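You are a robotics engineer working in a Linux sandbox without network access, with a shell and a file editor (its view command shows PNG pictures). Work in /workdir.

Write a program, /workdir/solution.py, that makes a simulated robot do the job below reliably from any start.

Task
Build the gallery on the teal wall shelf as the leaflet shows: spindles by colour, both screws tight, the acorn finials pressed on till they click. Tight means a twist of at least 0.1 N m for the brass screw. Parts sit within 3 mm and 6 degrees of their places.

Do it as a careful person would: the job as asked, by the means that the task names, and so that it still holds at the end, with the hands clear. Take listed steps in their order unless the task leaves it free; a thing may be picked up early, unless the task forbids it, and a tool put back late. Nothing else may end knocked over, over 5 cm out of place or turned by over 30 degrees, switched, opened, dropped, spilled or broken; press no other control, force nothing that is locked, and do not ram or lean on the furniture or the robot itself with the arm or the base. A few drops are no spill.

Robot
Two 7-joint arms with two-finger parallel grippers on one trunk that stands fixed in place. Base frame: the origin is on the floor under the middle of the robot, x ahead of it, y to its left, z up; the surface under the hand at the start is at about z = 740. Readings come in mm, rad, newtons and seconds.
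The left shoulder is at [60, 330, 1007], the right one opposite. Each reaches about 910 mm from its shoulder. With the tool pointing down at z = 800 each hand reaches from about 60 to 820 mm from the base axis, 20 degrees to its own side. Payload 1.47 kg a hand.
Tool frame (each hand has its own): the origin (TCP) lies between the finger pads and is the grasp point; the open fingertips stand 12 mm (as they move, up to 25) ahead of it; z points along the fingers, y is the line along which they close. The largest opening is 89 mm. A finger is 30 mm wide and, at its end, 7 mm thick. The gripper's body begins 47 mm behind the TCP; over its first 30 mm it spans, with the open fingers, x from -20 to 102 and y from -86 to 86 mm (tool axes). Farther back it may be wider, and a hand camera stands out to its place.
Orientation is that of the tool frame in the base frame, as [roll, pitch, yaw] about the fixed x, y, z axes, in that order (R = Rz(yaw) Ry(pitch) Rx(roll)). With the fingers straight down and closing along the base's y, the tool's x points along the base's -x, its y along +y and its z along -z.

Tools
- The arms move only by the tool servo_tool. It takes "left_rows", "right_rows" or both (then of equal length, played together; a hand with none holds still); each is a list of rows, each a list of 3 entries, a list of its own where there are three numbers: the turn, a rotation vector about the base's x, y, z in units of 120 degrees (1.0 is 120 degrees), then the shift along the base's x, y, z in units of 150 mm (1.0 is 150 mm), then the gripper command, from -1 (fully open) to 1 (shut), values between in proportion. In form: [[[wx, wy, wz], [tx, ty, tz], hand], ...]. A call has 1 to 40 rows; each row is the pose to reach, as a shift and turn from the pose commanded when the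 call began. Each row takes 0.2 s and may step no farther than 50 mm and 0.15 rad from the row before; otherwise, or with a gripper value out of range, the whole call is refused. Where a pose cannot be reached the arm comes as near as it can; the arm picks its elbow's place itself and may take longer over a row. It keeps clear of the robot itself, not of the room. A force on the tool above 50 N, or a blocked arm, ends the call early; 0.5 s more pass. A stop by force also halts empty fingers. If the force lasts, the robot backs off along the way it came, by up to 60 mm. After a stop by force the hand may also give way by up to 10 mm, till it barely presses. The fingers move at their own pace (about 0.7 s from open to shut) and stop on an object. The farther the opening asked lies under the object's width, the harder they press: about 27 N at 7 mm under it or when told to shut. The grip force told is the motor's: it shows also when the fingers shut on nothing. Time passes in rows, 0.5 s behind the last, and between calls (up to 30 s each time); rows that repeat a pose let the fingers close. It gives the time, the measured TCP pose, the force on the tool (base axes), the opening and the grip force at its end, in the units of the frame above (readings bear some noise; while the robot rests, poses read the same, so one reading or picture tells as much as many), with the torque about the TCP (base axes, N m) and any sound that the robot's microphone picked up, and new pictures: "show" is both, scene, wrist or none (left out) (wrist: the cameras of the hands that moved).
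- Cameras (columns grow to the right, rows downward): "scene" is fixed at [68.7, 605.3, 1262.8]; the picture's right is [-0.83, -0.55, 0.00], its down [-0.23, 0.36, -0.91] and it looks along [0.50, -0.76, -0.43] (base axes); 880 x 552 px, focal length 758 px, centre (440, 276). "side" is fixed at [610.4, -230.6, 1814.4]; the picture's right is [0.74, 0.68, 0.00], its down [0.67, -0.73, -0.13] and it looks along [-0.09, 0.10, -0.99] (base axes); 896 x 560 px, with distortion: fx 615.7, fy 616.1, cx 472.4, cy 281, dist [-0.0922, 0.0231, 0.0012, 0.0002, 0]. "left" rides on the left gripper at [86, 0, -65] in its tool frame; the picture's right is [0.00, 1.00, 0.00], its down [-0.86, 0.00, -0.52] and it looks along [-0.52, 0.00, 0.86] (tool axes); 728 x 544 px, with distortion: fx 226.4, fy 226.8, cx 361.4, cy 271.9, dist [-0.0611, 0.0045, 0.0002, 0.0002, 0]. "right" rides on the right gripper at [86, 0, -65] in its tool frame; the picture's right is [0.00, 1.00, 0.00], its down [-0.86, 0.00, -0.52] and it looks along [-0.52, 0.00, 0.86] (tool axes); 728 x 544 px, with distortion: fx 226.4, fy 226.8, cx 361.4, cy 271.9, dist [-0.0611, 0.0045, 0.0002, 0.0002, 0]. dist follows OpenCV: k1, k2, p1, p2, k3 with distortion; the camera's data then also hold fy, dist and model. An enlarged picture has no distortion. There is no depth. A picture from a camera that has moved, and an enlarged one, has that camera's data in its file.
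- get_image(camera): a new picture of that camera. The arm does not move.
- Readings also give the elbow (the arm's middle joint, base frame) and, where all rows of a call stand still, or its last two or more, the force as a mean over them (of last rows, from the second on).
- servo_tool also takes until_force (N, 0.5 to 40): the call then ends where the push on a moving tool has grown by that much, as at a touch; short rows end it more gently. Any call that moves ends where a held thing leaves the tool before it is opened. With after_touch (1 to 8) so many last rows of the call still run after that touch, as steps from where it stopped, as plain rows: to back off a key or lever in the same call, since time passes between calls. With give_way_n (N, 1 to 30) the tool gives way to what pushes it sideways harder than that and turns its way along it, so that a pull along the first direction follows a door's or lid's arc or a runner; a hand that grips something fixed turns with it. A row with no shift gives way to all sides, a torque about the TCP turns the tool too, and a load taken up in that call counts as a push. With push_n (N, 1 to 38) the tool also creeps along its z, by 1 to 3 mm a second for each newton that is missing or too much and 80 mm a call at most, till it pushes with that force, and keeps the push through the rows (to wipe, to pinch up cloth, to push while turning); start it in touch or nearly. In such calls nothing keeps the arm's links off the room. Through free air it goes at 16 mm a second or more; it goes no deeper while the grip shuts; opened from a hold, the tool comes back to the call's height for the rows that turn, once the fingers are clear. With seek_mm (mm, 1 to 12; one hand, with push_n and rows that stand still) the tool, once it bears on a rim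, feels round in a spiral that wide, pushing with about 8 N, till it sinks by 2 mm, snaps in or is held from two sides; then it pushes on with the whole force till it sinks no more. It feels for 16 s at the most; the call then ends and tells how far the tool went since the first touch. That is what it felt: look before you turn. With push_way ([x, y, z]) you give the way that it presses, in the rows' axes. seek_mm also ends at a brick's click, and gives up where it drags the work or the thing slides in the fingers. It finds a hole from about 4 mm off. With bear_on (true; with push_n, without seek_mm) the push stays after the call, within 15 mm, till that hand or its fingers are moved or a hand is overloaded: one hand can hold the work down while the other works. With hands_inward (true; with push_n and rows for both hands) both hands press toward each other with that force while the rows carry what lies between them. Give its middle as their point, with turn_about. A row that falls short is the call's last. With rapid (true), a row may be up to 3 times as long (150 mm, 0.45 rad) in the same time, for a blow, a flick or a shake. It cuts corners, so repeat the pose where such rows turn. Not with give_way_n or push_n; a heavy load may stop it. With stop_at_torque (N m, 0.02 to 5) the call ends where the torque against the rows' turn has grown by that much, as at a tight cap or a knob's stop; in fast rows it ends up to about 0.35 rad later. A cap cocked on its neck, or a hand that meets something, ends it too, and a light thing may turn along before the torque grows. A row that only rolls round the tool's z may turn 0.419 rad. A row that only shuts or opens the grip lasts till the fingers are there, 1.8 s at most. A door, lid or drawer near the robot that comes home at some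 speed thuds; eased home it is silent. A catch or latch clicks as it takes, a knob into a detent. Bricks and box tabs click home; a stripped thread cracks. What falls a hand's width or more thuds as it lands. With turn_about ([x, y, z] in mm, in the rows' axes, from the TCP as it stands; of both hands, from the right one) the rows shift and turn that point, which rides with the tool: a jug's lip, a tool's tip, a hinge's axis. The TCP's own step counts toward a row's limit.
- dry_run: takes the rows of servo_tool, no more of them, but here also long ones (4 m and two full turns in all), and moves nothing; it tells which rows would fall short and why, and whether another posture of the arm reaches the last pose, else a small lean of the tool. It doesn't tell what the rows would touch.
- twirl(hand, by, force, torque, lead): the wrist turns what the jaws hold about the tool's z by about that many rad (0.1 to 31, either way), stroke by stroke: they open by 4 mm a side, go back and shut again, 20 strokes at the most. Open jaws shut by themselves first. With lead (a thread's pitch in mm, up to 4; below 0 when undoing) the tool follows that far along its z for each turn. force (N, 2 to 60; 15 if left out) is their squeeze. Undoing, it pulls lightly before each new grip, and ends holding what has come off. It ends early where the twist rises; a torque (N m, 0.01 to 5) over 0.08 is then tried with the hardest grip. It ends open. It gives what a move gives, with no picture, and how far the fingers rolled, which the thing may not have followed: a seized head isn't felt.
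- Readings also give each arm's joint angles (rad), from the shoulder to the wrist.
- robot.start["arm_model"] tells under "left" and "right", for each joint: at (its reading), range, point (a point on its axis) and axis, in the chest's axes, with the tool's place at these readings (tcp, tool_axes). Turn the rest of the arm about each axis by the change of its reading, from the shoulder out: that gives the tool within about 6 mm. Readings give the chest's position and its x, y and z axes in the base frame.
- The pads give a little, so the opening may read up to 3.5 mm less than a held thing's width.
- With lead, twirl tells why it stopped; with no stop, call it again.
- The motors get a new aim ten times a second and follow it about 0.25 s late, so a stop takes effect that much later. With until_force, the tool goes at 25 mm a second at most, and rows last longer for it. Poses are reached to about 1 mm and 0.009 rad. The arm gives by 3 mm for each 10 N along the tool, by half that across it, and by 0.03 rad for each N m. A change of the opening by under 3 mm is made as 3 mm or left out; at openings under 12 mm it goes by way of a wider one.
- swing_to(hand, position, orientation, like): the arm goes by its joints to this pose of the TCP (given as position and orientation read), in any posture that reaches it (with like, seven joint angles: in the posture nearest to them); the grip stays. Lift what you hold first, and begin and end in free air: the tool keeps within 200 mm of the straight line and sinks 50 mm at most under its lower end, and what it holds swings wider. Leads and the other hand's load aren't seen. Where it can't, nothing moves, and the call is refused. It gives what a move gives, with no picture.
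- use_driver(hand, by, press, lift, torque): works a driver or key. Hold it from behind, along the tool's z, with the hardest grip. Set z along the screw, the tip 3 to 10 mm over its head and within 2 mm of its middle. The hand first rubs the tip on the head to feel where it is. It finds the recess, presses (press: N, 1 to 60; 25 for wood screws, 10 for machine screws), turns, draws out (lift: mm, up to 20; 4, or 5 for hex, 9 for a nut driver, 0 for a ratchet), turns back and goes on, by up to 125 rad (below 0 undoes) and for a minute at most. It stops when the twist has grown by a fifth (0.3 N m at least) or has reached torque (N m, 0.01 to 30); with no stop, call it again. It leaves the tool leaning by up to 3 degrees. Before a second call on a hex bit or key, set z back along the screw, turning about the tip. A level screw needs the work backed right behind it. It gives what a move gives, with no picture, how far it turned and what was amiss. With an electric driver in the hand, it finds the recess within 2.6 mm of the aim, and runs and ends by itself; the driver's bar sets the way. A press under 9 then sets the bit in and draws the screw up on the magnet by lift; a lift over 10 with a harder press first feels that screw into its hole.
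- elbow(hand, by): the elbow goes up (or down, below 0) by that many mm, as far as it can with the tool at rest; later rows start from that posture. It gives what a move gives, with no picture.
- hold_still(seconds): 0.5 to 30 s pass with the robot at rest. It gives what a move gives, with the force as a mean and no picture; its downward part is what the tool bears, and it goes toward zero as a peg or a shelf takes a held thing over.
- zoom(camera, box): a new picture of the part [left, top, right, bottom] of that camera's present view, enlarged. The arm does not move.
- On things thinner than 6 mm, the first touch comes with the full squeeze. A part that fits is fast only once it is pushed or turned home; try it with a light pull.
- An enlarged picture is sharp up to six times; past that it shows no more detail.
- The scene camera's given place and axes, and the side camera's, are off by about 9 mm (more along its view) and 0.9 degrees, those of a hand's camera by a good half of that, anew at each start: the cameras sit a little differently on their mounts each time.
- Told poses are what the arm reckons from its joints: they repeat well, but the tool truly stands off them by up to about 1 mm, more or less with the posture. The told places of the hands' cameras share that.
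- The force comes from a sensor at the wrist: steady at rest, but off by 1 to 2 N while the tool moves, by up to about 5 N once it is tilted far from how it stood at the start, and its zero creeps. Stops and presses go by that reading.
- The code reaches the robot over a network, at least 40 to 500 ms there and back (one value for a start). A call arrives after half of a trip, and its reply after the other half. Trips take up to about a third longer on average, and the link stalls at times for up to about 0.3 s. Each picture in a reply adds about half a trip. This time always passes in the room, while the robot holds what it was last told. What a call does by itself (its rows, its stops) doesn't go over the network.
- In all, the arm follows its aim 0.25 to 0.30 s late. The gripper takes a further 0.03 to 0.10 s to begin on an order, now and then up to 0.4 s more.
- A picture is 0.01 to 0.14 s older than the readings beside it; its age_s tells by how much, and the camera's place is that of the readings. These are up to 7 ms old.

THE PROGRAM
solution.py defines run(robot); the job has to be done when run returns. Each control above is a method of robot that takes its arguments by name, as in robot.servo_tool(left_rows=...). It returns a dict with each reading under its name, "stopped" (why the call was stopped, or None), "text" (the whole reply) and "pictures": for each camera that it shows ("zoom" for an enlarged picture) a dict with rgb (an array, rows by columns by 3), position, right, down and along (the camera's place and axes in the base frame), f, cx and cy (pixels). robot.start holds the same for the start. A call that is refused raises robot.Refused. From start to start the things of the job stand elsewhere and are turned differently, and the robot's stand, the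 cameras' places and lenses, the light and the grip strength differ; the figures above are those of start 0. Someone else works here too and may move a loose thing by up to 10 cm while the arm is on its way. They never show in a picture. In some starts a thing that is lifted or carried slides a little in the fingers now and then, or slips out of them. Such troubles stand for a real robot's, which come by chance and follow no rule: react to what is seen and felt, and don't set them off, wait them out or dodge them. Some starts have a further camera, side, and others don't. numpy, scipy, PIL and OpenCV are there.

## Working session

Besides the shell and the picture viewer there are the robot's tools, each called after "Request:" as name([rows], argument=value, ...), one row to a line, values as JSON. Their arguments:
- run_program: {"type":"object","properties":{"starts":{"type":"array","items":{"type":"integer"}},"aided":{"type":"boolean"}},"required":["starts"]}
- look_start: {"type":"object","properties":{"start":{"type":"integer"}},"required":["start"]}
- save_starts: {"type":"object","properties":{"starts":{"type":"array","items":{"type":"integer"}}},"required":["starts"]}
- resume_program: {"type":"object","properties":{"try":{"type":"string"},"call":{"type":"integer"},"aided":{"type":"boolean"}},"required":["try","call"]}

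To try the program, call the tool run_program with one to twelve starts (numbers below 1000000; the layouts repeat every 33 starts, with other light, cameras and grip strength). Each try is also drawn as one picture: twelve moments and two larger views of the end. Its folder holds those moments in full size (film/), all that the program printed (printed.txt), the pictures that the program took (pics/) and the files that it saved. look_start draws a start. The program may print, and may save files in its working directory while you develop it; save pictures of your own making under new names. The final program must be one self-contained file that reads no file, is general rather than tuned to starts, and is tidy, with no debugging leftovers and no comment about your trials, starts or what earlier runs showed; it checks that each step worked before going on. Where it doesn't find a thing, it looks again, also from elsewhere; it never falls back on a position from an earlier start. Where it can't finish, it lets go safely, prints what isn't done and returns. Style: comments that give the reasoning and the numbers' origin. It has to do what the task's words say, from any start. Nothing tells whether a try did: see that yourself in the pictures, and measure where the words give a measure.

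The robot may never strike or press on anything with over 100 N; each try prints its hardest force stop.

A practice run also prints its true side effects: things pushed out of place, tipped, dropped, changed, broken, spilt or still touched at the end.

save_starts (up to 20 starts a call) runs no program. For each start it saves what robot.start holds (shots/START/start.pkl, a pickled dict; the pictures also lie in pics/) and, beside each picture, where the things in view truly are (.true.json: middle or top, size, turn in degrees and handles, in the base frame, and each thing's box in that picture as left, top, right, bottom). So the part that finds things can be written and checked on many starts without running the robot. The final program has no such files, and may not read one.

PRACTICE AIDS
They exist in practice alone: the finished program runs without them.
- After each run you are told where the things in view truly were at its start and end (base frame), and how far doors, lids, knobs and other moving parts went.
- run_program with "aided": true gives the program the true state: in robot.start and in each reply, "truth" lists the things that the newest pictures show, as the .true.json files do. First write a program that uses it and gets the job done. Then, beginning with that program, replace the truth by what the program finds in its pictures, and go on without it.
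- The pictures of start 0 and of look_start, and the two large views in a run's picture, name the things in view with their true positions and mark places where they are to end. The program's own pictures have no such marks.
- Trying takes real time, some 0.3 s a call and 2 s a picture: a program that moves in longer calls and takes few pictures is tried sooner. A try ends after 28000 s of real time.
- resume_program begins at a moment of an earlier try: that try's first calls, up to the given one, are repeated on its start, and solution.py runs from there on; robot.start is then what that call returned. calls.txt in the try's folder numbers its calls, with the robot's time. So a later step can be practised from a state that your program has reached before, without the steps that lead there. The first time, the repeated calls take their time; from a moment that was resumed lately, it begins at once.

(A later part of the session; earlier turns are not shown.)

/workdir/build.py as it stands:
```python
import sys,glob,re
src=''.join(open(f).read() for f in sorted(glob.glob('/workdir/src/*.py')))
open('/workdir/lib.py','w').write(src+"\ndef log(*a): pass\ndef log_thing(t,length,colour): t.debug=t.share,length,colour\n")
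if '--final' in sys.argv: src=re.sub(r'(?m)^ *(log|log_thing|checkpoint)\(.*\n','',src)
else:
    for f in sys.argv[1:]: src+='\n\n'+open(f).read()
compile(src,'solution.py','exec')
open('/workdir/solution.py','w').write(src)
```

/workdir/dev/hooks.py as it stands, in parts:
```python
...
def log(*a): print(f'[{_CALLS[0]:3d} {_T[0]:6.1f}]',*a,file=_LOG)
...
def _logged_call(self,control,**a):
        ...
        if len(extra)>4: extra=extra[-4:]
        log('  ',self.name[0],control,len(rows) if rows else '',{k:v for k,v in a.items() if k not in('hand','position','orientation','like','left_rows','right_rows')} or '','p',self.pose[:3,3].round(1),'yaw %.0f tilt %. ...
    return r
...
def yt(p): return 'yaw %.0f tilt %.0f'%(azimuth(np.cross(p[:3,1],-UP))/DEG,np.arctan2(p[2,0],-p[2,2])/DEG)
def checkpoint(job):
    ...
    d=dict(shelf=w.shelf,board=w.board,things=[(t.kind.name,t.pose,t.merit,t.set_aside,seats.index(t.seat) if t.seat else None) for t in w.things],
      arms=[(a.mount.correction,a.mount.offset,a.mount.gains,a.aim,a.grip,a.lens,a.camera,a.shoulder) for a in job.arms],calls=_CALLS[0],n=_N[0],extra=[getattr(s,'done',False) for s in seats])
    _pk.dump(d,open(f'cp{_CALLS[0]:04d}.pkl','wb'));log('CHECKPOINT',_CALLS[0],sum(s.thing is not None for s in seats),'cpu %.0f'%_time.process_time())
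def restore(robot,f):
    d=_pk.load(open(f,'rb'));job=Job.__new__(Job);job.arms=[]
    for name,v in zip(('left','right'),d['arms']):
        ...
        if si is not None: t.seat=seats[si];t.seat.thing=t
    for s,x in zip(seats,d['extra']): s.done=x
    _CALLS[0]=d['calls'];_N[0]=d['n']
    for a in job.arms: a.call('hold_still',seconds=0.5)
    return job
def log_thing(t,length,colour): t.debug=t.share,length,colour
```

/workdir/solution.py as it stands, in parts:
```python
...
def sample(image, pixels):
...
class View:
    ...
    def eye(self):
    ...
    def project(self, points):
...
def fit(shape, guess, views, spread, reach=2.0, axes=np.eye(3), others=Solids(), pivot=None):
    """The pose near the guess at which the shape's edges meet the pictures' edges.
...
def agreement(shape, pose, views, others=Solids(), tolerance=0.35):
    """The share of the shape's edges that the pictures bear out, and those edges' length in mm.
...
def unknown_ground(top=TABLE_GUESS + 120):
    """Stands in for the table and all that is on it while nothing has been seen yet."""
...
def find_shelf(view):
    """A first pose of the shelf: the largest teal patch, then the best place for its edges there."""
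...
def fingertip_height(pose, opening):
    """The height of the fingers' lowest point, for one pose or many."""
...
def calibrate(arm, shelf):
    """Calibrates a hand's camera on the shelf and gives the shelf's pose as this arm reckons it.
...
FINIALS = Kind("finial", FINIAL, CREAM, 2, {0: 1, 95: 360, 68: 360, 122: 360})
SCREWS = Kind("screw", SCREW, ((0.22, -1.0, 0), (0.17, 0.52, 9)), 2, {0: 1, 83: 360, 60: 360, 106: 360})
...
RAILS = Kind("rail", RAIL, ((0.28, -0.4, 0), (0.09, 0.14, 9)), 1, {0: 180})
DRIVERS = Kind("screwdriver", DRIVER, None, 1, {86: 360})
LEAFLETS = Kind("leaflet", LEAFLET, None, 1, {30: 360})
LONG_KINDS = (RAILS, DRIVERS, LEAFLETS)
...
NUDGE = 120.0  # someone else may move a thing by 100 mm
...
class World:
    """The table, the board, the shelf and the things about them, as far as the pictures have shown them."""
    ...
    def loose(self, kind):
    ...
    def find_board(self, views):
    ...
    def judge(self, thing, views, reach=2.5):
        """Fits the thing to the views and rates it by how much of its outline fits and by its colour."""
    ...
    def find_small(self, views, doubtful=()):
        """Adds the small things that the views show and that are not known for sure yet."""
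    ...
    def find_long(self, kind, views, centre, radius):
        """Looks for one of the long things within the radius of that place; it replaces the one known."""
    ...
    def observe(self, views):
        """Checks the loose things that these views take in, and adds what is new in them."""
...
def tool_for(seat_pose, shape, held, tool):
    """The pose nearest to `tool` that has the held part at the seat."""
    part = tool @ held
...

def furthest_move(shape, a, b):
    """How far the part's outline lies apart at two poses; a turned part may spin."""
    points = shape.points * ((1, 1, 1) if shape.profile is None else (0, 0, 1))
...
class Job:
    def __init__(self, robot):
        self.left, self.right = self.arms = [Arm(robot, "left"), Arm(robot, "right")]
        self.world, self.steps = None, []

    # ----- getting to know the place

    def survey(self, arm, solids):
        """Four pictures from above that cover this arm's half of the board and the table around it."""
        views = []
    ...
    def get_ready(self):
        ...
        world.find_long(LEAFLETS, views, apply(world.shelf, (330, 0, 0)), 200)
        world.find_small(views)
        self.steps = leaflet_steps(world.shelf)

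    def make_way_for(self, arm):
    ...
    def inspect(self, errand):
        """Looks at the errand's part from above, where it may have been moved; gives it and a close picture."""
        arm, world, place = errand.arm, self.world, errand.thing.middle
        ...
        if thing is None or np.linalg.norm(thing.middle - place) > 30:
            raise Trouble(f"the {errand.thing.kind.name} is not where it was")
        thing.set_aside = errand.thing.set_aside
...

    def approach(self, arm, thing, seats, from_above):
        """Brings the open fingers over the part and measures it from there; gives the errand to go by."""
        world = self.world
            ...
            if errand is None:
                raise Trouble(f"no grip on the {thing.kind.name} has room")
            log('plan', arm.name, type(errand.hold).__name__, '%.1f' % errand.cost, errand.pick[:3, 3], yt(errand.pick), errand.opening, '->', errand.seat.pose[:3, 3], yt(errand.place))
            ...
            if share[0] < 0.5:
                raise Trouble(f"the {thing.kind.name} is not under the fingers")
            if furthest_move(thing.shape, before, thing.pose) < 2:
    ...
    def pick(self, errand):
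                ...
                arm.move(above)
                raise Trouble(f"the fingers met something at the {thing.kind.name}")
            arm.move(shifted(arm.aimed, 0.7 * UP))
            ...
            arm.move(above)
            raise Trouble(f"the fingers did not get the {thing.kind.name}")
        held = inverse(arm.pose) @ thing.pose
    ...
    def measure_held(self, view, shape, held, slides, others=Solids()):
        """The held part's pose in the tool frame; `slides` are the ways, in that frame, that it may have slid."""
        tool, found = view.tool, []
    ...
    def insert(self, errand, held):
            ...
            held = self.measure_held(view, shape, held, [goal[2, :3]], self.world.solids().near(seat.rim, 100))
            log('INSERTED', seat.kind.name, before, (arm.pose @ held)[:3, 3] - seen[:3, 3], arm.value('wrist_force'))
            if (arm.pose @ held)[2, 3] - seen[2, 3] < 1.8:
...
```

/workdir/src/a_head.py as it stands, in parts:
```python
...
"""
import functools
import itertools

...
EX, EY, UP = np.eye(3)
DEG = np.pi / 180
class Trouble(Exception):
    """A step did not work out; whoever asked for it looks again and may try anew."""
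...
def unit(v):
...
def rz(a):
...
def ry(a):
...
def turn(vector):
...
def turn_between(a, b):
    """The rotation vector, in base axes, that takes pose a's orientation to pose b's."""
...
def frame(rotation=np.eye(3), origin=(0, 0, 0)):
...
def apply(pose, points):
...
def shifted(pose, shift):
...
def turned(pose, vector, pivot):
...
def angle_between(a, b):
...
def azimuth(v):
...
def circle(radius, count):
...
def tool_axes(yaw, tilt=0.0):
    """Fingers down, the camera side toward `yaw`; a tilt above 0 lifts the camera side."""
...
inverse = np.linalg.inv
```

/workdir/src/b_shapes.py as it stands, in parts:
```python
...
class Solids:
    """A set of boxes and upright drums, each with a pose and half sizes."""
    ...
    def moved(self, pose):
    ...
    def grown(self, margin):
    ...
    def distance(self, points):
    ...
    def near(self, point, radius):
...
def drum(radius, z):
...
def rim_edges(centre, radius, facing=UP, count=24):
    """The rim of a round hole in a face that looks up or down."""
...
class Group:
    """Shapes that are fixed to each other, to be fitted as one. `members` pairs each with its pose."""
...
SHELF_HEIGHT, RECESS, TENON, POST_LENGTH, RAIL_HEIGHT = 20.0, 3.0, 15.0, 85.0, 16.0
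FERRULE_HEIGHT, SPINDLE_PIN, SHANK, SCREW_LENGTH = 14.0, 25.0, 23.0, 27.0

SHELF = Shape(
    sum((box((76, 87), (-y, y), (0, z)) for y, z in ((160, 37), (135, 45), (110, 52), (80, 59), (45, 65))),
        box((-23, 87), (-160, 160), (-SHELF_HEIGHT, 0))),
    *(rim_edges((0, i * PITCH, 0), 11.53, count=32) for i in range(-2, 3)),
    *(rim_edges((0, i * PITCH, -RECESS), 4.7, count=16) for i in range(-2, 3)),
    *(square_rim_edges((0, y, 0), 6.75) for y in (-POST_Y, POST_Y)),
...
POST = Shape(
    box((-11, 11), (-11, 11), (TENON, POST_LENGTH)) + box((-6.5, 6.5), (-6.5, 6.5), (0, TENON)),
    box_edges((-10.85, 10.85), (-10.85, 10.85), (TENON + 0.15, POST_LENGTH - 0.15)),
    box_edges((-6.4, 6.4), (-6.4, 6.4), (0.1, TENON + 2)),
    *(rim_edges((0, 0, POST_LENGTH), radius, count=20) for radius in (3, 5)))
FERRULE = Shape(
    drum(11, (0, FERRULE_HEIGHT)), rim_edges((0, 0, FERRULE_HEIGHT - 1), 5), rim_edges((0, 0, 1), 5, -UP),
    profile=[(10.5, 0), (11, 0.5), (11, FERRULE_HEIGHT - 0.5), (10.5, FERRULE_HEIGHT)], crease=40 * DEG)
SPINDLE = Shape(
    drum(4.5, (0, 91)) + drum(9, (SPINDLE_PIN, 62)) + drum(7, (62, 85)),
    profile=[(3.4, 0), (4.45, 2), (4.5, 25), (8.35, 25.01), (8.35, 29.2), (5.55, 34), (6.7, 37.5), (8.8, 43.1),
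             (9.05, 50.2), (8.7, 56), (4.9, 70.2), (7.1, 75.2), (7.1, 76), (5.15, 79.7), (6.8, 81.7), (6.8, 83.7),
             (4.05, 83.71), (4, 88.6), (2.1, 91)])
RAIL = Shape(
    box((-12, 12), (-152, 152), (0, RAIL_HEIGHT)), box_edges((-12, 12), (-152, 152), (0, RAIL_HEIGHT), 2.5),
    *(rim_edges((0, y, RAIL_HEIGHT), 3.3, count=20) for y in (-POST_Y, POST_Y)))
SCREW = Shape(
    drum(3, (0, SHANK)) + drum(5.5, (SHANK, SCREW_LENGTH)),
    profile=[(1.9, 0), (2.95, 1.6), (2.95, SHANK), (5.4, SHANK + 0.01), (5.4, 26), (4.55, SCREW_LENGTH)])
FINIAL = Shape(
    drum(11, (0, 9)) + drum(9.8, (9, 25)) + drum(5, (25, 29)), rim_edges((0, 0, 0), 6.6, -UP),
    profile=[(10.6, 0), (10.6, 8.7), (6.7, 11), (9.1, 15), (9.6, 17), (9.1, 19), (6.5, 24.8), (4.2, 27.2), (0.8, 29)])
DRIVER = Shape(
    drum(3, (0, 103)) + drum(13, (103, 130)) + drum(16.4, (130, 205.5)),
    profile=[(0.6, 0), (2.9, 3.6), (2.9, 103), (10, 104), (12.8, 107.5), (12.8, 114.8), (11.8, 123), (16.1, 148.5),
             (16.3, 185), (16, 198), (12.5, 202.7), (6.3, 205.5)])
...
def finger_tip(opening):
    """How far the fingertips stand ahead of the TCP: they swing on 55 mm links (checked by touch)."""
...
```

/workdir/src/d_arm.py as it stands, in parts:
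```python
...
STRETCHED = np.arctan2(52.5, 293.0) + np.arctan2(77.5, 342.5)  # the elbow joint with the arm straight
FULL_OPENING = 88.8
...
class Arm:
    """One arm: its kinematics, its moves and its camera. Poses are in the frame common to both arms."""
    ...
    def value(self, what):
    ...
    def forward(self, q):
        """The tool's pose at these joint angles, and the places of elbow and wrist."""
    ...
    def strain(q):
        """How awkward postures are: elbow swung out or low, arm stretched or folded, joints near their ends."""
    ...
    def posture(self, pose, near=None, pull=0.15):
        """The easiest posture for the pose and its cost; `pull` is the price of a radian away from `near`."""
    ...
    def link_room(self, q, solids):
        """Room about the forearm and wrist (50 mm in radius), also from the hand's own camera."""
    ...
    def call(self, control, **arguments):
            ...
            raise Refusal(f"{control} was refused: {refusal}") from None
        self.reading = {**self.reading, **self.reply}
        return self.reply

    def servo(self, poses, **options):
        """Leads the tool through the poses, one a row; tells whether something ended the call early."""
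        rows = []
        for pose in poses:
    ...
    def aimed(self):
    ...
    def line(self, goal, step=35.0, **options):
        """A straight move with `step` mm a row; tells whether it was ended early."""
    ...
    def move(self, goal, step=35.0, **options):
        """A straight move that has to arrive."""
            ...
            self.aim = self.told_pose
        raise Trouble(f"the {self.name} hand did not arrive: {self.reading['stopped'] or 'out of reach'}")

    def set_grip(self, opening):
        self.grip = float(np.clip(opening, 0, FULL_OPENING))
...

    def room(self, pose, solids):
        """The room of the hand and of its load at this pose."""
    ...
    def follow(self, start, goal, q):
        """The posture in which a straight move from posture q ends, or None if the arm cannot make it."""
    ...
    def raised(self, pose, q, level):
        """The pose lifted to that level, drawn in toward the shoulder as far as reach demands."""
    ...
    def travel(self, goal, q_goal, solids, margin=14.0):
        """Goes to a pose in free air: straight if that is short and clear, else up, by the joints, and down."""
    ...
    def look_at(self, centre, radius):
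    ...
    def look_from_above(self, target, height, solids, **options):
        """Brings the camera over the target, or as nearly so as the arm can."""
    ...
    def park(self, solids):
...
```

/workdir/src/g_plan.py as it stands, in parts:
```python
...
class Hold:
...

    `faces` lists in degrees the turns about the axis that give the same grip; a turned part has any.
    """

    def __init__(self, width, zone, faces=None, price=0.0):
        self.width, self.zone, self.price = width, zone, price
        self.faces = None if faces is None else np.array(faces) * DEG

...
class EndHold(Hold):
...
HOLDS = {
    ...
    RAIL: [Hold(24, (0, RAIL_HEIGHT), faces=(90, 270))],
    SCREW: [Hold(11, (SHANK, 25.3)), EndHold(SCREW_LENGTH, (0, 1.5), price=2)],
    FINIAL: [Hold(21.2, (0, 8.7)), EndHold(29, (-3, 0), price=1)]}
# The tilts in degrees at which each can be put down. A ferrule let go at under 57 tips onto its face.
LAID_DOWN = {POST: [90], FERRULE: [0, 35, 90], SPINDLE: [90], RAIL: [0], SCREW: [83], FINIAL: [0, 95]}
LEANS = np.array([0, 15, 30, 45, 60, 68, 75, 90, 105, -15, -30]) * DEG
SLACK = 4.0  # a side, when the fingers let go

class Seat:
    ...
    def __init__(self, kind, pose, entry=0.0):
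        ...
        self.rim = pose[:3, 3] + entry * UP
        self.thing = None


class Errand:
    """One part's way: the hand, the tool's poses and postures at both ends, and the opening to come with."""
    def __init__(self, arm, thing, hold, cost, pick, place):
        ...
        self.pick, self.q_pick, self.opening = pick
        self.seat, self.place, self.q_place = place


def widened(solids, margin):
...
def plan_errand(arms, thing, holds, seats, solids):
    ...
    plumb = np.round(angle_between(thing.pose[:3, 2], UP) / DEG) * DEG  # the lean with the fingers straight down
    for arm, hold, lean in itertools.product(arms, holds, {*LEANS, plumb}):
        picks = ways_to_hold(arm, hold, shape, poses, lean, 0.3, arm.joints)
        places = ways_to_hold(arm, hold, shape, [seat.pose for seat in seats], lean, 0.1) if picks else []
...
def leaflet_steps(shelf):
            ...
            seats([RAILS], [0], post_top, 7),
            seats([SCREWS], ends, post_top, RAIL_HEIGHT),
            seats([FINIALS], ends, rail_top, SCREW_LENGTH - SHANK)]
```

```bash
cd /workdir; python3 - <<'E'
p='src/b_shapes.py';s=open(p).read()
s=s.replace('''    drum(3, (0, SHANK)) + drum(5.5, (SHANK, SCREW_LENGTH)),
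    profile=[(1.9, 0), (2.95, 1.6), (2.95, SHANK), (5.4, SHANK + 0.01), (5.4, 26), (4.55, SCREW_LENGTH)])''','''    drum(3, (0, SHANK)) + drum(5.5, (SHANK, SCREW_LENGTH)), rim_edges((0, 0, SCREW_LENGTH), 2.85),
    profile=[(1.9, 0), (2.95, 1.6), (2.95, SHANK), (5.4, SHANK + 0.01), (5.4, 26), (4.55, SCREW_LENGTH)], crease=35 * DEG)''')
s=s.replace("FERRULE_HEIGHT, SPINDLE_PIN, SHANK, SCREW_LENGTH = 14.0, 25.0, 23.0, 27.0\n","FERRULE_HEIGHT, SPINDLE_PIN, SHANK, SCREW_LENGTH = 14.0, 25.0, 23.0, 27.0\nTHREAD_START = 1.5  # how far a loose screw's tip sinks into its post\n")
open(p,'w').write(s)

p='src/g_plan.py';s=open(p).read()
s=s.replace('''    def __init__(self, width, zone, faces=None, price=0.0):
        self.width, self.zone, self.price = width, zone, price
''','''    def __init__(self, width, zone, faces=None, price=0.0, leans=(0, 15, 30, 45, 60, 68, 75, 90, 105, -15, -30)):
        self.width, self.zone, self.price, self.leans = width, zone, price, np.array(leans) * DEG
''').replace('''a turned part has any.
    """''','''a turned part has any.
    `leans` lists the angles between the fingers and the axis that are worth trying.
    """''')
s=s.replace("SCREW: [Hold(11, (SHANK, 25.3))","SCREW: [Hold(10.8, (SHANK, 26))")
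s=s.replace("EndHold(29, (-3, 0), price=1)]}","EndHold(29, (-3, 0), price=1)],\n    DRIVER: [Hold(33, (145, 165), leans=[75])]}")
s=s.replace("SCREW: [83], FINIAL: [0, 95]}","SCREW: [83], FINIAL: [0, 95], DRIVER: []}")
s=s.replace("LEANS = np.array([0, 15, 30, 45, 60, 68, 75, 90, 105, -15, -30]) * DEG\n","")
s=s.replace("    for arm, hold, lean in itertools.product(arms, holds, {*LEANS, plumb}):\n","    for arm, hold, lean in [(arm, hold, lean) for arm in arms for hold in holds for lean in {*hold.leans, plumb}]:\n")
s=s.replace("seats([SCREWS], ends, post_top, RAIL_HEIGHT),","seats([SCREWS], ends, post_top - THREAD_START, RAIL_HEIGHT + THREAD_START),")
s=s.replace('''        self.thing = None

''','''        self.thing = None
        self.tight = False  # for a screw

''',1)
s=s.replace('''        self.seat, self.place, self.q_place = place
''','''        self.seat, self.place, self.q_place = place
        self.held = None  # the part's pose in the tool frame, while the hand has it
''')
open(p,'w').write(s)

p='src/d_arm.py';s=open(p).read()
s=s.replace('''        self.reading = {**self.reading, **self.reply}
        return self.reply
''','''        self.reading = {**self.reading, **self.reply}
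        if len(self.load) and self.opening < 4:  # no part is that thin
            self.load, self.aim = np.zeros((0, 3)), self.told_pose
            raise Trouble(f"a part has slipped out of the {self.name} hand")
        return self.reply
''')
s=s.replace("{self.reading['stopped'] or 'out of reach'}","{self.reply['stopped'] or 'out of reach'}")
s=s.replace('''    def set_grip(self, opening):''','''    def rise(self, height, step=15.0):
        self.move(shifted(self.aimed, height * UP), step)

    def set_grip(self, opening):''')
s=s.replace('''    def room(self, pose, solids):''','''    def go_over(self, pose, q, solids):
        """Travels to a pose that lies a little above the one for which posture q was planned."""
        q = self.posture(pose, q, pull=2)[0]
        if q is None:
            raise Trouble(f"the {self.name} hand cannot get there")
        self.travel(pose, q, solids)

    def room(self, pose, solids):''')
open(p,'w').write(s)
E
cat > src/h_job.py <<'E'


# ---------------------------------------------------------------------------------------------
# Looking, taking and putting
# ---------------------------------------------------------------------------------------------

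ALONG_X = np.array([-20, 0, 20, 160, 180, 200]) * DEG  # hand yaws that lay the picture's long side along the board
# The pushes in N that end a descent. The arm's lag adds some 10 N, and the fingers hold 20 N by friction.
PUSH = {POST: 10, FERRULE: 6, SPINDLE: 10, RAIL: 10, SCREW: 8, FINIAL: 22}
SEATED = 1.5  # a part that stops short by more than this stands on the rim; the lowest rim is 3 mm high


def tool_for(seat_pose, shape, held, tool):
    """The pose nearest to `tool` that has the held part at the seat."""
    part = tool @ held
    axis = np.cross(part[:3, 2], seat_pose[:3, 2])
    part = turned(part, unit(axis) * angle_between(part[:3, 2], seat_pose[:3, 2]), part[:3, 3])
    if shape.profile is None:
        period = 2 * np.pi / len(HOLDS[shape][0].faces)
        twist = azimuth((inverse(part) @ seat_pose)[:, 0])
        part = part @ frame(rz((twist + period / 2) % period - period / 2))
    return frame(part[:3, :3], seat_pose[:3, 3]) @ inverse(held)


def furthest_move(shape, a, b):
    """How far the part's outline lies apart at two poses; a turned part may spin."""
    points = shape.points * ((1, 1, 1) if shape.profile is None else (0, 0, 1))
    return float(np.linalg.norm(apply(a, points) - apply(b, points), axis=1).max())


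def measure_held(view, shape, held, slides):
    """The held part's pose in the tool frame; `slides` are the ways, in that frame, that it may have slid."""
    tool, found = view.tool, []
    for slide in [np.zeros(3)] + [way * (1, 0, 1) * far for way in slides for far in (2, 4, 6, 8, 10)]:
        pose = fit(shape, tool @ shifted(held, slide), [view], (0.7, 0.4, 0.7, 0.01, 0.03, 0.01), axes=tool[:3, :3])
        found.append((agreement(shape, pose, [view])[0] - 0.06 * slide.any(), pose))
    _, pose = max(found, key=lambda option: option[0])
    log('held', np.array([f[0] for f in found]), apply(inverse(tool) @ pose, shape.middle) - apply(held, shape.middle), turn_between(held, inverse(tool) @ pose) / DEG)
    return inverse(tool) @ pose


def feel_in(arm, goal, force, tries=10):
    """Lowers the tool to the goal; where its load lands on the rim, it tries again a little to the side.

    The fits are closer than the arm's repeatability of some 0.4 mm. Gives how far short it ended.
    """
    for k in range(tries):
        aside = shifted(goal, 0.3 * np.sqrt(k) * rz(2.4 * k) @ EX)  # a sunflower pattern covers the spot evenly
        if k:
            arm.line(shifted(aside, (arm.pose[2, 3] - goal[2, 3] + 1.5) * UP))
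        arm.line(shifted(aside, -(2 + 0.4 * force) * UP), 2, until_force=force)
        short = arm.pose[2, 3] - goal[2, 3] + arm.value("wrist_force")[2] * -0.0
        log('peck', k, arm.pose[:3, 3] - goal[:3, 3], arm.value('wrist_force'))
        if short < SEATED:
            break
    return short


class Bench:
    """The two arms and what they know of the place."""

    def __init__(self, robot):
        self.left, self.right = self.arms = [Arm(robot, "left"), Arm(robot, "right")]
        self.world = None

    # ----- looking

    def survey(self, arm, solids):
        """Four pictures from above that cover this arm's half of the board and the table around it."""
        views = []
        for x, y in ((-110, 70), (90, 70), (90, 340), (-110, 340)):
            centre = apply(self.world.shelf, (x, arm.side * y, -SHELF_HEIGHT))
            arm.look_from_above(centre, 340, solids, yaws=ALONG_X)
            views.append(arm.look_at(centre, 175))
        arm.park(solids)
        return views

    def get_ready(self):
        ground = unknown_ground()
        self.left.park(ground)
        self.right.look_from_above(np.array([520, -80, 770.0]), 370, ground, yaws=ALONG_X)
        shelf = find_shelf(self.right.look_at(np.array([560, -80, 770.0]), 420))
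        self.world = world = World(calibrate(self.right, shelf))
        views = self.survey(self.right, ground)
        self.left.mount.offset = world.shelf[:3, 3] - calibrate(self.left, world.shelf)[:3, 3]
        views += self.survey(self.left, ground)
        world.find_board(views)
        world.find_long(RAILS, views, world.shelf[:3, 3], 400)
        world.find_long(DRIVERS, views, world.shelf[:3, 3], 400)
        world.find_long(LEAFLETS, views, apply(world.shelf, (330, 0, 0)), 200)
        world.find_small(views)

    def make_way_for(self, arm):
        (self.left if arm is self.right else self.right).park(self.world.solids())

    def arm_for(self, point):
        arm = min(self.arms, key=lambda arm: np.linalg.norm(arm.shoulder - point))
        self.make_way_for(arm)
        return arm

    def look_about(self, place, height):
        """Takes in what lies about that place."""
        arm = self.arm_for(place)
        arm.look_from_above(place, height, self.world.solids())
        view = arm.look_at(place, 0.55 * height)
        self.world.observe([view])
        return view

    def search(self, kind, wanted, near, height):
        """Looks the table over patch by patch, the nearest first, until so many of that kind are known."""
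        world, views = self.world, []
        patches = [apply(world.shelf, (x, y, -SHELF_HEIGHT)) for x in (-160, 0, 170) for y in range(-450, 451, 180)]
        for patch in [near] + sorted(patches, key=lambda patch: np.linalg.norm(patch - near)):
            with contextlib.suppress(Trouble):
                views.append(self.look_about(patch, height))
                if kind in LONG_KINDS:
                    world.find_long(kind, views, world.shelf[:3, 3], 400)
            log('search', kind.name, patch, len(world.loose(kind)))
            if len(world.loose(kind)) >= wanted:
                return

    def inspect(self, errand):
        """Looks at the errand's part from above, where it may have been moved; gives it and a close picture."""
        arm, world, place = errand.arm, self.world, errand.thing.middle
        arm.look_from_above(place, 210, world.solids(), near=errand.q_pick)
        world.observe([arm.look_at(place, NUDGE)])
        thing = min(world.loose(errand.thing.kind), key=lambda t: np.linalg.norm(t.middle - place), default=None)
        if thing is None or np.linalg.norm(thing.middle - place) > 30:
            raise Trouble(f"the {errand.thing.kind.name} is not where it was")
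        thing.set_aside = errand.thing.set_aside
        view = arm.look_at(thing.middle, thing.shape.radius + 10)
        world.judge(thing, [view])
        log('inspect', thing.kind.name, thing.middle, thing.pose[:3, 2], np.array(thing.debug), 'moved', thing.middle - place)
        return thing, view

    def measure_seat(self, view, seat, hiding=Solids()):
        """The seat's pose as this picture shows it, from the shelf and from what the part will touch there."""
        built = [(t.shape, t.pose) for t in self.world.things if t.seat not in (None, seat)]
        points = apply(seat.pose, seat.kind.shape.points)
        built.append((SHELF, self.world.shelf))
        touched = [shape.solids.moved(pose).distance(points).min() < 2 for shape, pose in built]
        others = sum((shape.solids.moved(pose) for (shape, pose), it in zip(built, touched) if not it), hiding)
        group, error = Group(list(itertools.compress(built, touched))), np.eye(4)
        for reach in (3.5, 1.5):
            error = fit(group, error, [view], (1.5, 1.5, 0.3, 0.002, 0.002, 0.004), reach, others=others, pivot=seat.rim)
        log('seat', np.array(agreement(group, error, [view], others)), apply(error, seat.rim) - seat.rim, turn_between(np.eye(4), error) * 1e3)
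        return error @ seat.pose

    # ----- taking a part

    def approach(self, arm, thing, seats, from_above):
        """Brings the open fingers over the part and measures it from there; gives the errand to go by."""
        world = self.world
        for _ in range(3):
            errand = plan([arm], thing, seats, world)
            if errand is None:
                raise Trouble(f"no grip on the {thing.kind.name} has room")
            log('plan', arm.name, type(errand.hold).__name__, '%.1f' % errand.cost, errand.pick[:3, 3], yt(errand.pick), errand.opening, '->', errand.seat.pose[:3, 3], yt(errand.place))
            above = shifted(errand.pick, (thing.top + 15 - fingertip_height(errand.pick, errand.opening)) * UP)
            arm.set_grip(errand.opening)
            arm.go_over(above, errand.q_pick, world.solids())
            view, before = arm.look_at(thing.middle, thing.shape.radius + 10), thing.pose
            others = world.solids(thing).near(thing.middle, 150)
            thing.pose = fit(thing.shape, before, [from_above, view], (2, 2, 0.7, 0.05, 0.05, 0.1), others=others)
            share = agreement(thing.shape, thing.pose, [view], others, 0.6)[0]
            log('approach', thing.middle, thing.pose[:3, 2], share, furthest_move(thing.shape, before, thing.pose))
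            if share < 0.5:
                raise Trouble(f"the {thing.kind.name} is not under the fingers")
            if furthest_move(thing.shape, before, thing.pose) < 2:
                break
        errand.pick = shifted(errand.pick, (thing.middle - apply(before, thing.shape.middle)) * (1, 1, 0))
        return errand

    def pick(self, errand):
        """Shuts the fingers on the part and notes how it lies in them."""
        arm, thing, above = errand.arm, errand.thing, errand.arm.aimed
        if arm.line(errand.pick, 8, until_force=4):
            if arm.pose[2, 3] - errand.pick[2, 3] > 2.5:
                arm.move(above)
                raise Trouble(f"the fingers met something at the {thing.kind.name}")
            arm.rise(0.7)
        arm.set_grip(0)
        if abs(arm.opening - errand.hold.width) > 3:
            arm.set_grip(errand.opening)
            arm.move(above)
            raise Trouble(f"the fingers did not get the {thing.kind.name}")
        held = inverse(arm.pose) @ thing.pose
        if (errand.place @ held)[:3, 2] @ errand.seat.pose[:3, 2] < 0:  # a ferrule goes in either end up
            held = held @ frame(ry(np.pi), FERRULE_HEIGHT * UP)
        log('picked', held[:3, 3], held[:3, 2], arm.value('wrist_force'))
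        errand.pick, errand.held = arm.pose, errand.hold.squared(thing.shape, held)
        arm.load = apply(errand.held, thing.shape.points)
        self.world.things.remove(thing)

    @contextlib.contextmanager
    def holding(self, things, seats, shunned=()):
        """Takes up the handiest of the things; if it is still in the hand afterwards, it goes back where it was.

        Places in `shunned` have given trouble, so what lies there comes last.
        """
        def seats_for(thing):
            return [seat for seat in seats if seat.kind is thing.kind]

        def cost(errand):
            setbacks = sum(np.linalg.norm(errand.thing.middle - place) < 15 for place in shunned)
            return errand.cost - 3 * errand.thing.set_aside + 4 * setbacks

        errand = min(filter(None, (plan(self.arms, t, seats_for(t), self.world) for t in things)), key=cost, default=None)
        if errand is None:
            raise Trouble("no part can be gripped")
        self.focus = errand.thing.middle
        self.make_way_for(errand.arm)
        thing, view = self.inspect(errand)
        errand = self.approach(errand.arm, thing, seats_for(thing), view)
        self.pick(errand)
        try:
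            errand.arm.rise(40, 10)
            yield errand
        finally:
            if errand.held is not None:
                self.put_back(errand)

    # ----- putting it down

    def let_go(self, errand, pose):
        arm, thing = errand.arm, errand.thing
        arm.load, errand.held, thing.pose = np.zeros((0, 3)), None, pose
        self.world.things.append(thing)
        arm.set_grip(errand.hold.width + 2 * SLACK)
        arm.rise(thing.top + 15 - fingertip_height(arm.pose, arm.opening))

    def put_back(self, errand):
        """Takes the part back to where it came from or, if it has slipped out, looks where it fell."""
        arm = errand.arm
        with contextlib.suppress(Trouble):
            arm.rise(30)
        if len(arm.load):
            with contextlib.suppress(Trouble):
                arm.go_over(shifted(errand.pick, 40 * UP), errand.q_pick, self.world.solids())
        if len(arm.load):
            arm.move(shifted(errand.pick, (SPINDLE_PIN + 3) * UP), 6)
            feel_in(arm, errand.pick, 3, tries=6 if errand.thing.shape is SPINDLE else 1)  # the rack has holes too
            return self.let_go(errand, arm.pose @ errand.held)
        self.focus = np.r_[arm.pose[:2, 3], self.world.board_top]
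        arm.set_grip(FULL_OPENING / 2)
        self.look_about(self.focus, 260)

    def set_aside(self, errand):
        arm = errand.arm
        arm.go_over(shifted(errand.place, 25 * UP), errand.q_place, self.world.solids())
        arm.line(shifted(errand.place, -1 * UP), 5, until_force=3)
        errand.thing.set_aside = True
        self.let_go(errand, arm.pose @ errand.held)

    def line_up(self, errand, seen=None):
        """Measures part and seat in one picture, twice, closing in. Gives the tool's goal and the seat's pose."""
        arm, seat, shape = errand.arm, errand.seat, errand.thing.shape
        slides = [-errand.pick[2, :3]] + [-arm.pose[2, :3]] * (angle_between(errand.pick[2, :3], arm.pose[2, :3]) > 0.3)
        for gap in (4, 2):
            view = arm.look(np.vstack([apply(arm.pose @ errand.held, shape.points), seat.rim + circle(45, 8)]))
            log('settled', arm.pose[:3, 3] - arm.aimed[:3, 3], turn_between(arm.aimed, arm.pose) * 1e3)
            errand.held = measure_held(view, shape, errand.held, slides)
            if shape is not RAIL or seen is None:  # once the rail is over its seat, it hides it
                seen = self.measure_seat(view, seat, shape.solids.grown(0.5).moved(view.tool @ errand.held))
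            goal = tool_for(seen, shape, errand.held, arm.aimed)
            arm.move(shifted(goal, (seat.entry + gap) * UP), 6)
        return goal, seen

    def insert(self, errand):
        arm, seat, shape, seen = errand.arm, errand.seat, errand.thing.shape, None
        goal = tool_for(seat.pose, shape, errand.held, errand.place)
        in_front = 40 * self.world.shelf[:3, 0] * (shape is RAIL)
        arm.go_over(shifted(goal, (seat.entry + 20) * UP - in_front), errand.q_place, self.world.solids())
        for _ in range(3):
            goal, seen = self.line_up(errand, seen)
            goal, seen = experiment(self, errand, goal, seen)
            short = feel_in(arm, goal, PUSH[shape])
            log('INSERTED', seat.kind.name, (arm.pose @ errand.held)[:3, 3] - seen[:3, 3], arm.value('wrist_force'), arm.reply.get('heard'))
            if short < SEATED:
                break
            arm.rise(seat.entry + 6 - short)
        else:
            raise Trouble(f"the {seat.kind.name} does not go in")
        clicked = bool(arm.reply.get("heard"))
        seat.thing, errand.thing.seat = errand.thing, seat
        self.let_go(errand, seat.pose)
        if shape is FINIAL and not clicked:
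            log('NO CLICK')
        self.is_seated(seat, arm.look(np.vstack([errand.thing.core, seat.rim + circle(35, 8)])))

    def is_seated(self, seat, view):
        """Whether the picture shows the seat's part in its place."""
        shape, others = seat.kind.shape, self.world.solids(seat.thing).near(seat.rim, 200)
        seen = self.measure_seat(view, seat, seat.thing.solids.grown(0.5))
        others = others.moved(seen @ inverse(seat.pose))
        pose = fit(shape, seen, [view], (0.7, 0.7, 1, 0.03, 0.03, 0.03), others=others)
        share, length = agreement(shape, pose, [view], others)
        log('SEATED?', seat.kind.name, '%.2f %.0f' % (share, length), apply(pose, shape.middle) - apply(seen, shape.middle), turn_between(seen, pose) / DEG)
        return share > 0.6 and furthest_move(shape, seen, pose) < 2.5
E
cat > src/i_screws.py <<'E'


# ---------------------------------------------------------------------------------------------
# The screws: run down by the fingers, tightened with the screwdriver
# ---------------------------------------------------------------------------------------------
# On the 11 mm head the fingers slip at 0.1 to 0.13 N m, too near the twist asked for. The driver
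# cannot be gripped from behind as it lies, nor reached so over the far screws. It is held across
# its handle instead and swung like a spanner, for the last part of a turn.

HEAD = SCREW_LENGTH - SHANK
FINGER_TWIST = 0.07  # N m; a screw that runs free takes under 0.04
DRIVER_TWIST = 0.25  # N m; with the hand level the reading is up to 0.1 off, so this is 0.15 at the least
LAST_TURN = 20 * DEG  # the twist grows by 0.0027 N m a degree, so this adds 0.05 N m to what the fingers gave
BLADES = -14 * DEG  # the driver rests on one of its handle's flats, with the blades at this angle to the vertical


def over_screw(arm, head):
    """The fingers pointing down at the head, tilted only as far as reach demands, the last joint mid-range."""
    for tilt in np.arange(0, 8.1, 0.5) * DEG:
        axes = tool_axes(azimuth(head - arm.shoulder), tilt)
        q, _ = arm.posture(frame(axes, head - (finger_tip(19) + 8) * axes[:, 2]))
        if q is not None and q[3] > STRETCHED + 0.15:
            q = np.r_[q[:6], 0]
            return arm.forward(q)[0] @ frame(origin=8 * UP), q
    raise Trouble("a screw is out of reach")


def run_down(bench, seat):
    """Twirls a screw down with the fingertips until they slip on its head."""
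    arm, solids = bench.arm_for(seat.rim), bench.world.solids()
    pose, q = over_screw(arm, seat.rim)
    arm.set_grip(23)
    arm.travel(*arm.raised(pose, q, pose[2, 3] + 20), solids)
    # The head has to be on the tool's axis, and the pads begin 1.3 mm above the fingertips, which must
    # therefore skim the rail. A picture gives the one, a touch the other.
    view = arm.look_at(seat.rim, 35)
    pose = shifted(pose, bench.measure_seat(view, Seat(FINIALS, frame(origin=seat.rim), HEAD))[:3, 3] - seat.rim)
    arm.move(shifted(pose, 5 * UP))
    if not arm.line(shifted(pose, -5 * UP), 2, until_force=2.5) or arm.pose[2, 3] > pose[2, 3] + 3:
        raise Trouble("the fingertips did not find the rail")
    log('touch', arm.pose[:3, 3] - pose[:3, 3], yt(pose))
    pose[2, 3] = arm.pose[2, 3]

    def roll(to, height, **options):
        start, end = inverse(pose) @ arm.aimed, shifted(pose, height * UP)
        count = int(abs(to - azimuth(start[:, 0])) / 0.35) + 2
        places = np.linspace(arm.aimed[:3, 3], end[:3, 3], count)
        angles = np.linspace(azimuth(start[:, 0]), to, count)
        return arm.servo([frame(pose[:3, :3] @ rz(a), place) for a, place in zip(angles, places)][1:], **options)

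    def stroke(half, heights, **options):
        """One stroke of the fingers; tells whether the twist ended it."""
        arm.line(frame(pose[:3, :3] @ rz(azimuth((inverse(pose) @ arm.aimed)[:, 0])), pose[:3, 3] + heights[0] * UP))
        roll(-half, heights[0])
        arm.set_grip(0)
        gripped = abs(arm.opening - HOLDS[SCREW][0].width) < 2
        stopped = gripped and roll(half, heights[1], **options) and "torque" in arm.reply["stopped"]
        log('stroke', gripped, stopped, arm.opening, yaws_of(arm, seat))
        arm.set_grip(23)
        return stopped

    # Six turns of the 1 mm thread make nine strokes, in each of which the head sinks by 0.64 mm.
    down = any(stroke(2.0, (0.9, 0.3), stop_at_torque=FINGER_TWIST) and stroke(0.6, (0.3, 0.2), stop_at_torque=FINGER_TWIST)
               for _ in range(16))
    if down:
        stroke(1.2, (0.2, 0.1))  # a stop by torque springs back, so the last stroke has none
        seat.pose[2, 3] = seat.rim[2] - SHANK
    arm.rise(25)
    if not down:
        raise Trouble("a screw does not run down")


def find_cross(view, seat, others):
    """The middle of the top of a screw's head, and the azimuth of its cross."""
    guesses = [shifted(seat.pose, way) for way in np.vstack([np.zeros(3), circle(1.5, 6), circle(3, 10)])]
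    poses = [fit(SCREW, guess, [view], (1, 1, 0.1, 0.005, 0.005, 0.01), 1.2, others=others, pivot=seat.rim) for guess in guesses]
    share, pose = max(((agreement(SCREW, pose, [view], others, 0.25)[0], pose) for pose in poses), key=lambda f: f[0])
    log('head', share, pose[:3, 3] - seat.pose[:3, 3])
    if share < 0.6:
        raise Trouble("a screw's head is not down on the rail")
    top = apply(pose, SCREW_LENGTH * UP)
    # The four slots notch the head's flat top out to a radius of 3.5 mm; the driver may hide one of them.
    slots, face = (np.mean([sample(view.lab, view.project(top + circle(r, 96))[None])[0] for r in radii], 0)
                   for radii in ((3.1, 3.35), (4.0, 4.2)))
    quarters = np.sort(np.linalg.norm(slots - face, axis=1).reshape(4, -1), 0)[:3].mean(0)
    return top, np.angle(quarters @ np.exp(2j * np.pi * np.arange(24) / 24)) / 4


def measure_driver(view, held):
    """The driver's pose in the tool frame. It pivots and slides between the pads."""
    tool, grip, found = view.tool, apply(held, np.mean(HOLDS[DRIVER][0].zone) * UP), []
    for pivot, slide in itertools.product((0, -1, 1, -2, 2, -3.5, 3.5, -5, 5), (0, -5, 5)):
        guess = tool @ shifted(turned(held, pivot * DEG * EY, grip), slide * held[:3, 2])
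        pose = fit(DRIVER, guess, [view], (1.5, 0.5, 1, 0.005, 0.015, 0.015), axes=tool[:3, :3], pivot=apply(tool, grip))
        found.append((agreement(DRIVER, pose, [view])[0] - 0.005 * (abs(pivot) + abs(slide)), pose))
    share, pose = max(found, key=lambda option: option[0])
    log('driver', '%.2f' % share, (inverse(tool) @ pose)[:3, 3], (inverse(tool) @ pose)[:3, 2])
    if share < 0.5:
        raise Trouble("the screwdriver is not as it was in the hand")
    return inverse(tool) @ pose


def plan_swing(arm, held, top, flank, solids):
    """The easiest swing that takes the blades through azimuth `flank`, give or take quarter turns.

    Gives the driver's azimuth at its start, its size, and the arm's posture to start from.
    """
    options = []
    for quarter, (before, beyond, price) in itertools.product(range(4), ((20, 42, 0), (16, 32, 1), (12, 22, 2.5))):
        angles = flank + quarter * np.pi / 2 + np.linspace(before, -beyond, 7) * DEG
        poses = [frame(rz(angle), top) @ inverse(held) for angle in angles]
        postures = {3: arm.posture(poses[3], arm.joints, pull=0.03)[0]}
        for i, j in ((3, 2), (2, 1), (1, 0), (3, 4), (4, 5), (5, 6)):
            postures[j] = None if postures[i] is None else arm.follow(poses[i], poses[j], postures[i])
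        if all(q is not None and q[3] > STRETCHED + 0.2 and arm.link_room(q, solids) > 0 for q in postures.values()):
            path = np.array([postures[i] for i in range(7)])
            cost = price + arm.strain(path).max() + 0.3 * np.linalg.norm(np.diff(path, axis=0), axis=1).sum()
            options.append((cost, angles[0], angles[0] - angles[-1], path[0]))
    if not options:
        raise Trouble("the arm has no room to swing the screwdriver")
    log('swings', [(round(o[0], 1), round(o[1] / DEG), round(o[2] / DEG)) for o in options], min(options, key=lambda option: option[0])[3])
    return min(options, key=lambda option: option[0])[1:]


def tighten(bench, errand, seat):
    """Turns a finger-tight screw on with the driver, which the errand's hand holds."""
    arm, solids = errand.arm, bench.world.solids()
    rail = next(thing for thing in bench.world.things if thing.kind is RAILS)
    hover = 20.0  # from this far over the head the tip no longer hides the cross

    def with_tip_at(point, angle):
        return frame(rz(angle), point) @ inverse(errand.held)

    def look():
        view = arm.look(np.vstack([apply(arm.pose @ errand.held, [(0, 0, 0), (0, 0, 118)]), seat.rim + circle(25, 8)]))
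        errand.held = measure_driver(view, errand.held)
        return find_cross(view, seat, rail.solids + DRIVER.solids.moved(view.tool @ errand.held))

    def swing(by, lift=0.0, **options):
        start, count = arm.aimed, int(abs(by) / 0.05) + 1
        tip = (start @ errand.held)[:3, 3]
        return arm.servo([shifted(turned(start, by * share * UP, tip), lift * share * UP)
                          for share in np.arange(1, count + 1) / count], **options)

    def go_to_start(top, flank):
        angle, size, q = plan_swing(arm, errand.held, top, flank, solids)
        arm.go_over(with_tip_at(top + hover * UP, angle), q, solids)
        return angle, size

    first = bench.arm_for
    top, cross = seat.rim + HEAD * UP, None
    options = [with_tip_at(top + hover * UP, angle) for angle in np.arange(24) * 15 * DEG]
    pose = min(options, key=lambda pose: arm.posture(pose, arm.joints)[1])
    arm.go_over(pose, arm.posture(pose, arm.joints)[0], solids)
    top, cross = look()
    gained, blades = 0.0, BLADES
    for _ in range(5):
        angle, size = go_to_start(top, cross + blades)
        for gap in (hover, 6):
            top = look()[0] if gap == hover else top
            arm.move(with_tip_at(top + (6 if gap == hover else 3) * UP, angle), 6)
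        arm.line(with_tip_at(top - 9 * UP, angle), 2, until_force=4)
        log('tip at', (arm.pose @ errand.held)[:3, 3] - top)
        stopped = swing(-size, push_n=8, push_way=[0, 0, -1], stop_at_torque=DRIVER_TWIST)
        log('swung', arm.reply['stopped'], (arm.pose @ errand.held)[:3, 3] - top, arm.value('ft_torque'), arm.value('wrist_force'))
        # The posts stand loose in the shelf, and a tip that still bears on the slots would lift the gallery.
        swing(8 * DEG)
        log('unloaded', arm.value('ft_torque'), arm.value('wrist_force'))
        swing(-3 * DEG, lift=5.0)
        log('lifted', arm.value('ft_torque'), arm.value('wrist_force'), yaws_of(arm, seat))
        arm.rise(hover - 3, 6)
        top, now = look()
        turn_on = (cross - now + 15 * DEG) % (np.pi / 2) - 15 * DEG
        cross, gained = now, gained + turn_on
        log('TURNED', turn_on / DEG, gained / DEG, stopped, yaws_of(arm, seat))
        if gained > (LAST_TURN / 2 if stopped else LAST_TURN):
            seat.tight = True
            return
        if turn_on < 6 * DEG:  # the handle may have rolled on to its next flat
            blades += 30 * DEG
    raise Trouble("the screwdriver does not turn a screw")
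E
cat > src/j_run.py <<'E'


# ---------------------------------------------------------------------------------------------
# The job
# ---------------------------------------------------------------------------------------------

PATIENCE = 8  # setbacks in one step before the job is given up


def persist(bench, still_to_do, do):
    """Calls `do` with what is still to do until nothing is. After a setback the world is looked at anew."""
    setbacks = []
    while still_to_do():
        checkpoint(bench)
        try:
            do(still_to_do(), setbacks)
        except Trouble as trouble:
            log('TROUBLE', trouble)
            print(f"Setback: {trouble}")
            setbacks.append(bench.focus)
            if len(setbacks) >= PATIENCE:
                raise
            for arm in bench.arms:
                arm.aim = arm.told_pose


def fetch(bench, seats, setbacks):
    """Brings one part to one of these seats, or a step nearer to it."""
    world, kinds = bench.world, list(dict.fromkeys(seat.kind for seat in seats))
    if not any(world.loose(kind) for kind in kinds):
        bench.search(kinds[0], 1, bench.focus, 220 + 40 * (len(setbacks) % 3))
    with bench.holding([thing for kind in kinds for thing in world.loose(kind)], seats, setbacks) as errand:
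        if errand.seat.entry:
            bench.insert(errand)
        else:
            bench.set_aside(errand)


def use_driver(bench, seats, setbacks):
    if not bench.world.loose(DRIVERS):
        bench.search(DRIVERS, 1, bench.focus, 300)
    tips = [Seat(DRIVERS, frame(origin=seat.rim + UP), HEAD) for seat in seats]
    with bench.holding(bench.world.loose(DRIVERS), tips[:1]) as errand:
        for seat in seats:
            tighten(bench, errand, seat)


def is_down(seat):
    return seat.pose[2, 3] < seat.rim[2] - SHANK + 0.5


def build(bench):
    for step in bench.steps:
        persist(bench, lambda: [seat for seat in step if seat.thing is None], functools.partial(fetch, bench))
        if step[0].kind is SCREWS:
            persist(bench, lambda: [seat for seat in step if not is_down(seat)], lambda seats, _: run_down(bench, seats[0]))
            persist(bench, lambda: [seat for seat in step if not seat.tight], functools.partial(use_driver, bench))
    checkpoint(bench)
E
python3 - <<'E'
p='/workdir/src/a_head.py';s=open(p).read()
s=s.replace("import functools\n","import contextlib\nimport functools\n");open(p,'w').write(s)
p='/workdir/src/h_job.py';s=open(p).read()
s=s.replace(' + arm.value("wrist_force")[2] * -0.0','').replace("        self.world = None\n","        self.world, self.steps = None, []\n        self.focus = np.array([560, -80, 770.0])  # the place last worked at\n").replace("        world.find_small(views)\n","        world.find_small(views)\n        self.steps = leaflet_steps(world.shelf)\n")
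open(p,'w').write(s)
p='/workdir/src/i_screws.py';s=open(p).read()
s=s.replace("    first = bench.arm_for\n    top, cross = seat.rim + HEAD * UP, None\n","    top = seat.rim + HEAD * UP\n")
s=s.replace('''        for gap in (hover, 6):
            top = look()[0] if gap == hover else top
            arm.move(with_tip_at(top + (6 if gap == hover else 3) * UP, angle), 6)
''','''        top, _ = look()
        arm.move(with_tip_at(top + 5 * UP, angle), 6)
''')
open(p,'w').write(s)
p='/workdir/dev/hooks.py';s=open(p).read()
s=s.replace("extra=[getattr(s,'done',False) for s in seats]","extra=[(s.tight,s.pose) for s in seats]").replace("Job.__new__(Job);job.arms=[]","Bench.__new__(Bench);job.arms=[];job.focus=d['shelf'][:3,3]")
s=s.replace("    for s,x in zip(seats,d['extra']): s.done=x\n","    for s,x in zip(seats,d['extra']):\n        if isinstance(x,tuple): s.tight,s.pose=x\n        if s.thing: s.thing.pose=s.pose\n")
s+='''
def yaws_of(arm,seat):
    if _TRUTH[0] is None: return ''
    arm.look_at(seat.rim,20)
    return [(t['name'][:2],int(t['centre'][2]),int(t['yaw'])) for t in _TRUTH[0] if ('screw' in t['name'] or 'post' in t['name']) and abs(t['centre'][1]-seat.rim[1])<20 and abs(t['centre'][0]-seat.rim[0])<20]
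def experiment(bench,errand,goal,seen): return goal,seen
'''
open(p,'w').write(s)
p='/workdir/build.py';s=open(p).read()
s=s.replace('def log(*a): pass\\n','def log(*a): pass\\ndef checkpoint(*a): pass\\n');open(p,'w').write(s)
E
cat > dev/x_res.py <<'E'
def run(robot):
    job=restore(robot,RESUME)
    try: build(job)
    except Trouble as t:
        log('FAILED',t);print('FAILED',t)
E
echo "RESUME='/workdir/runs/012_start14/cp0559.pkl'" > dev/x_cp.py
python3 build.py dev/hooks.py dev/x_res.py dev/x_cp.py; python3 -m pyflakes solution.py 2>&1 | head
```

```text
python3.13: No module named pyflakes
```

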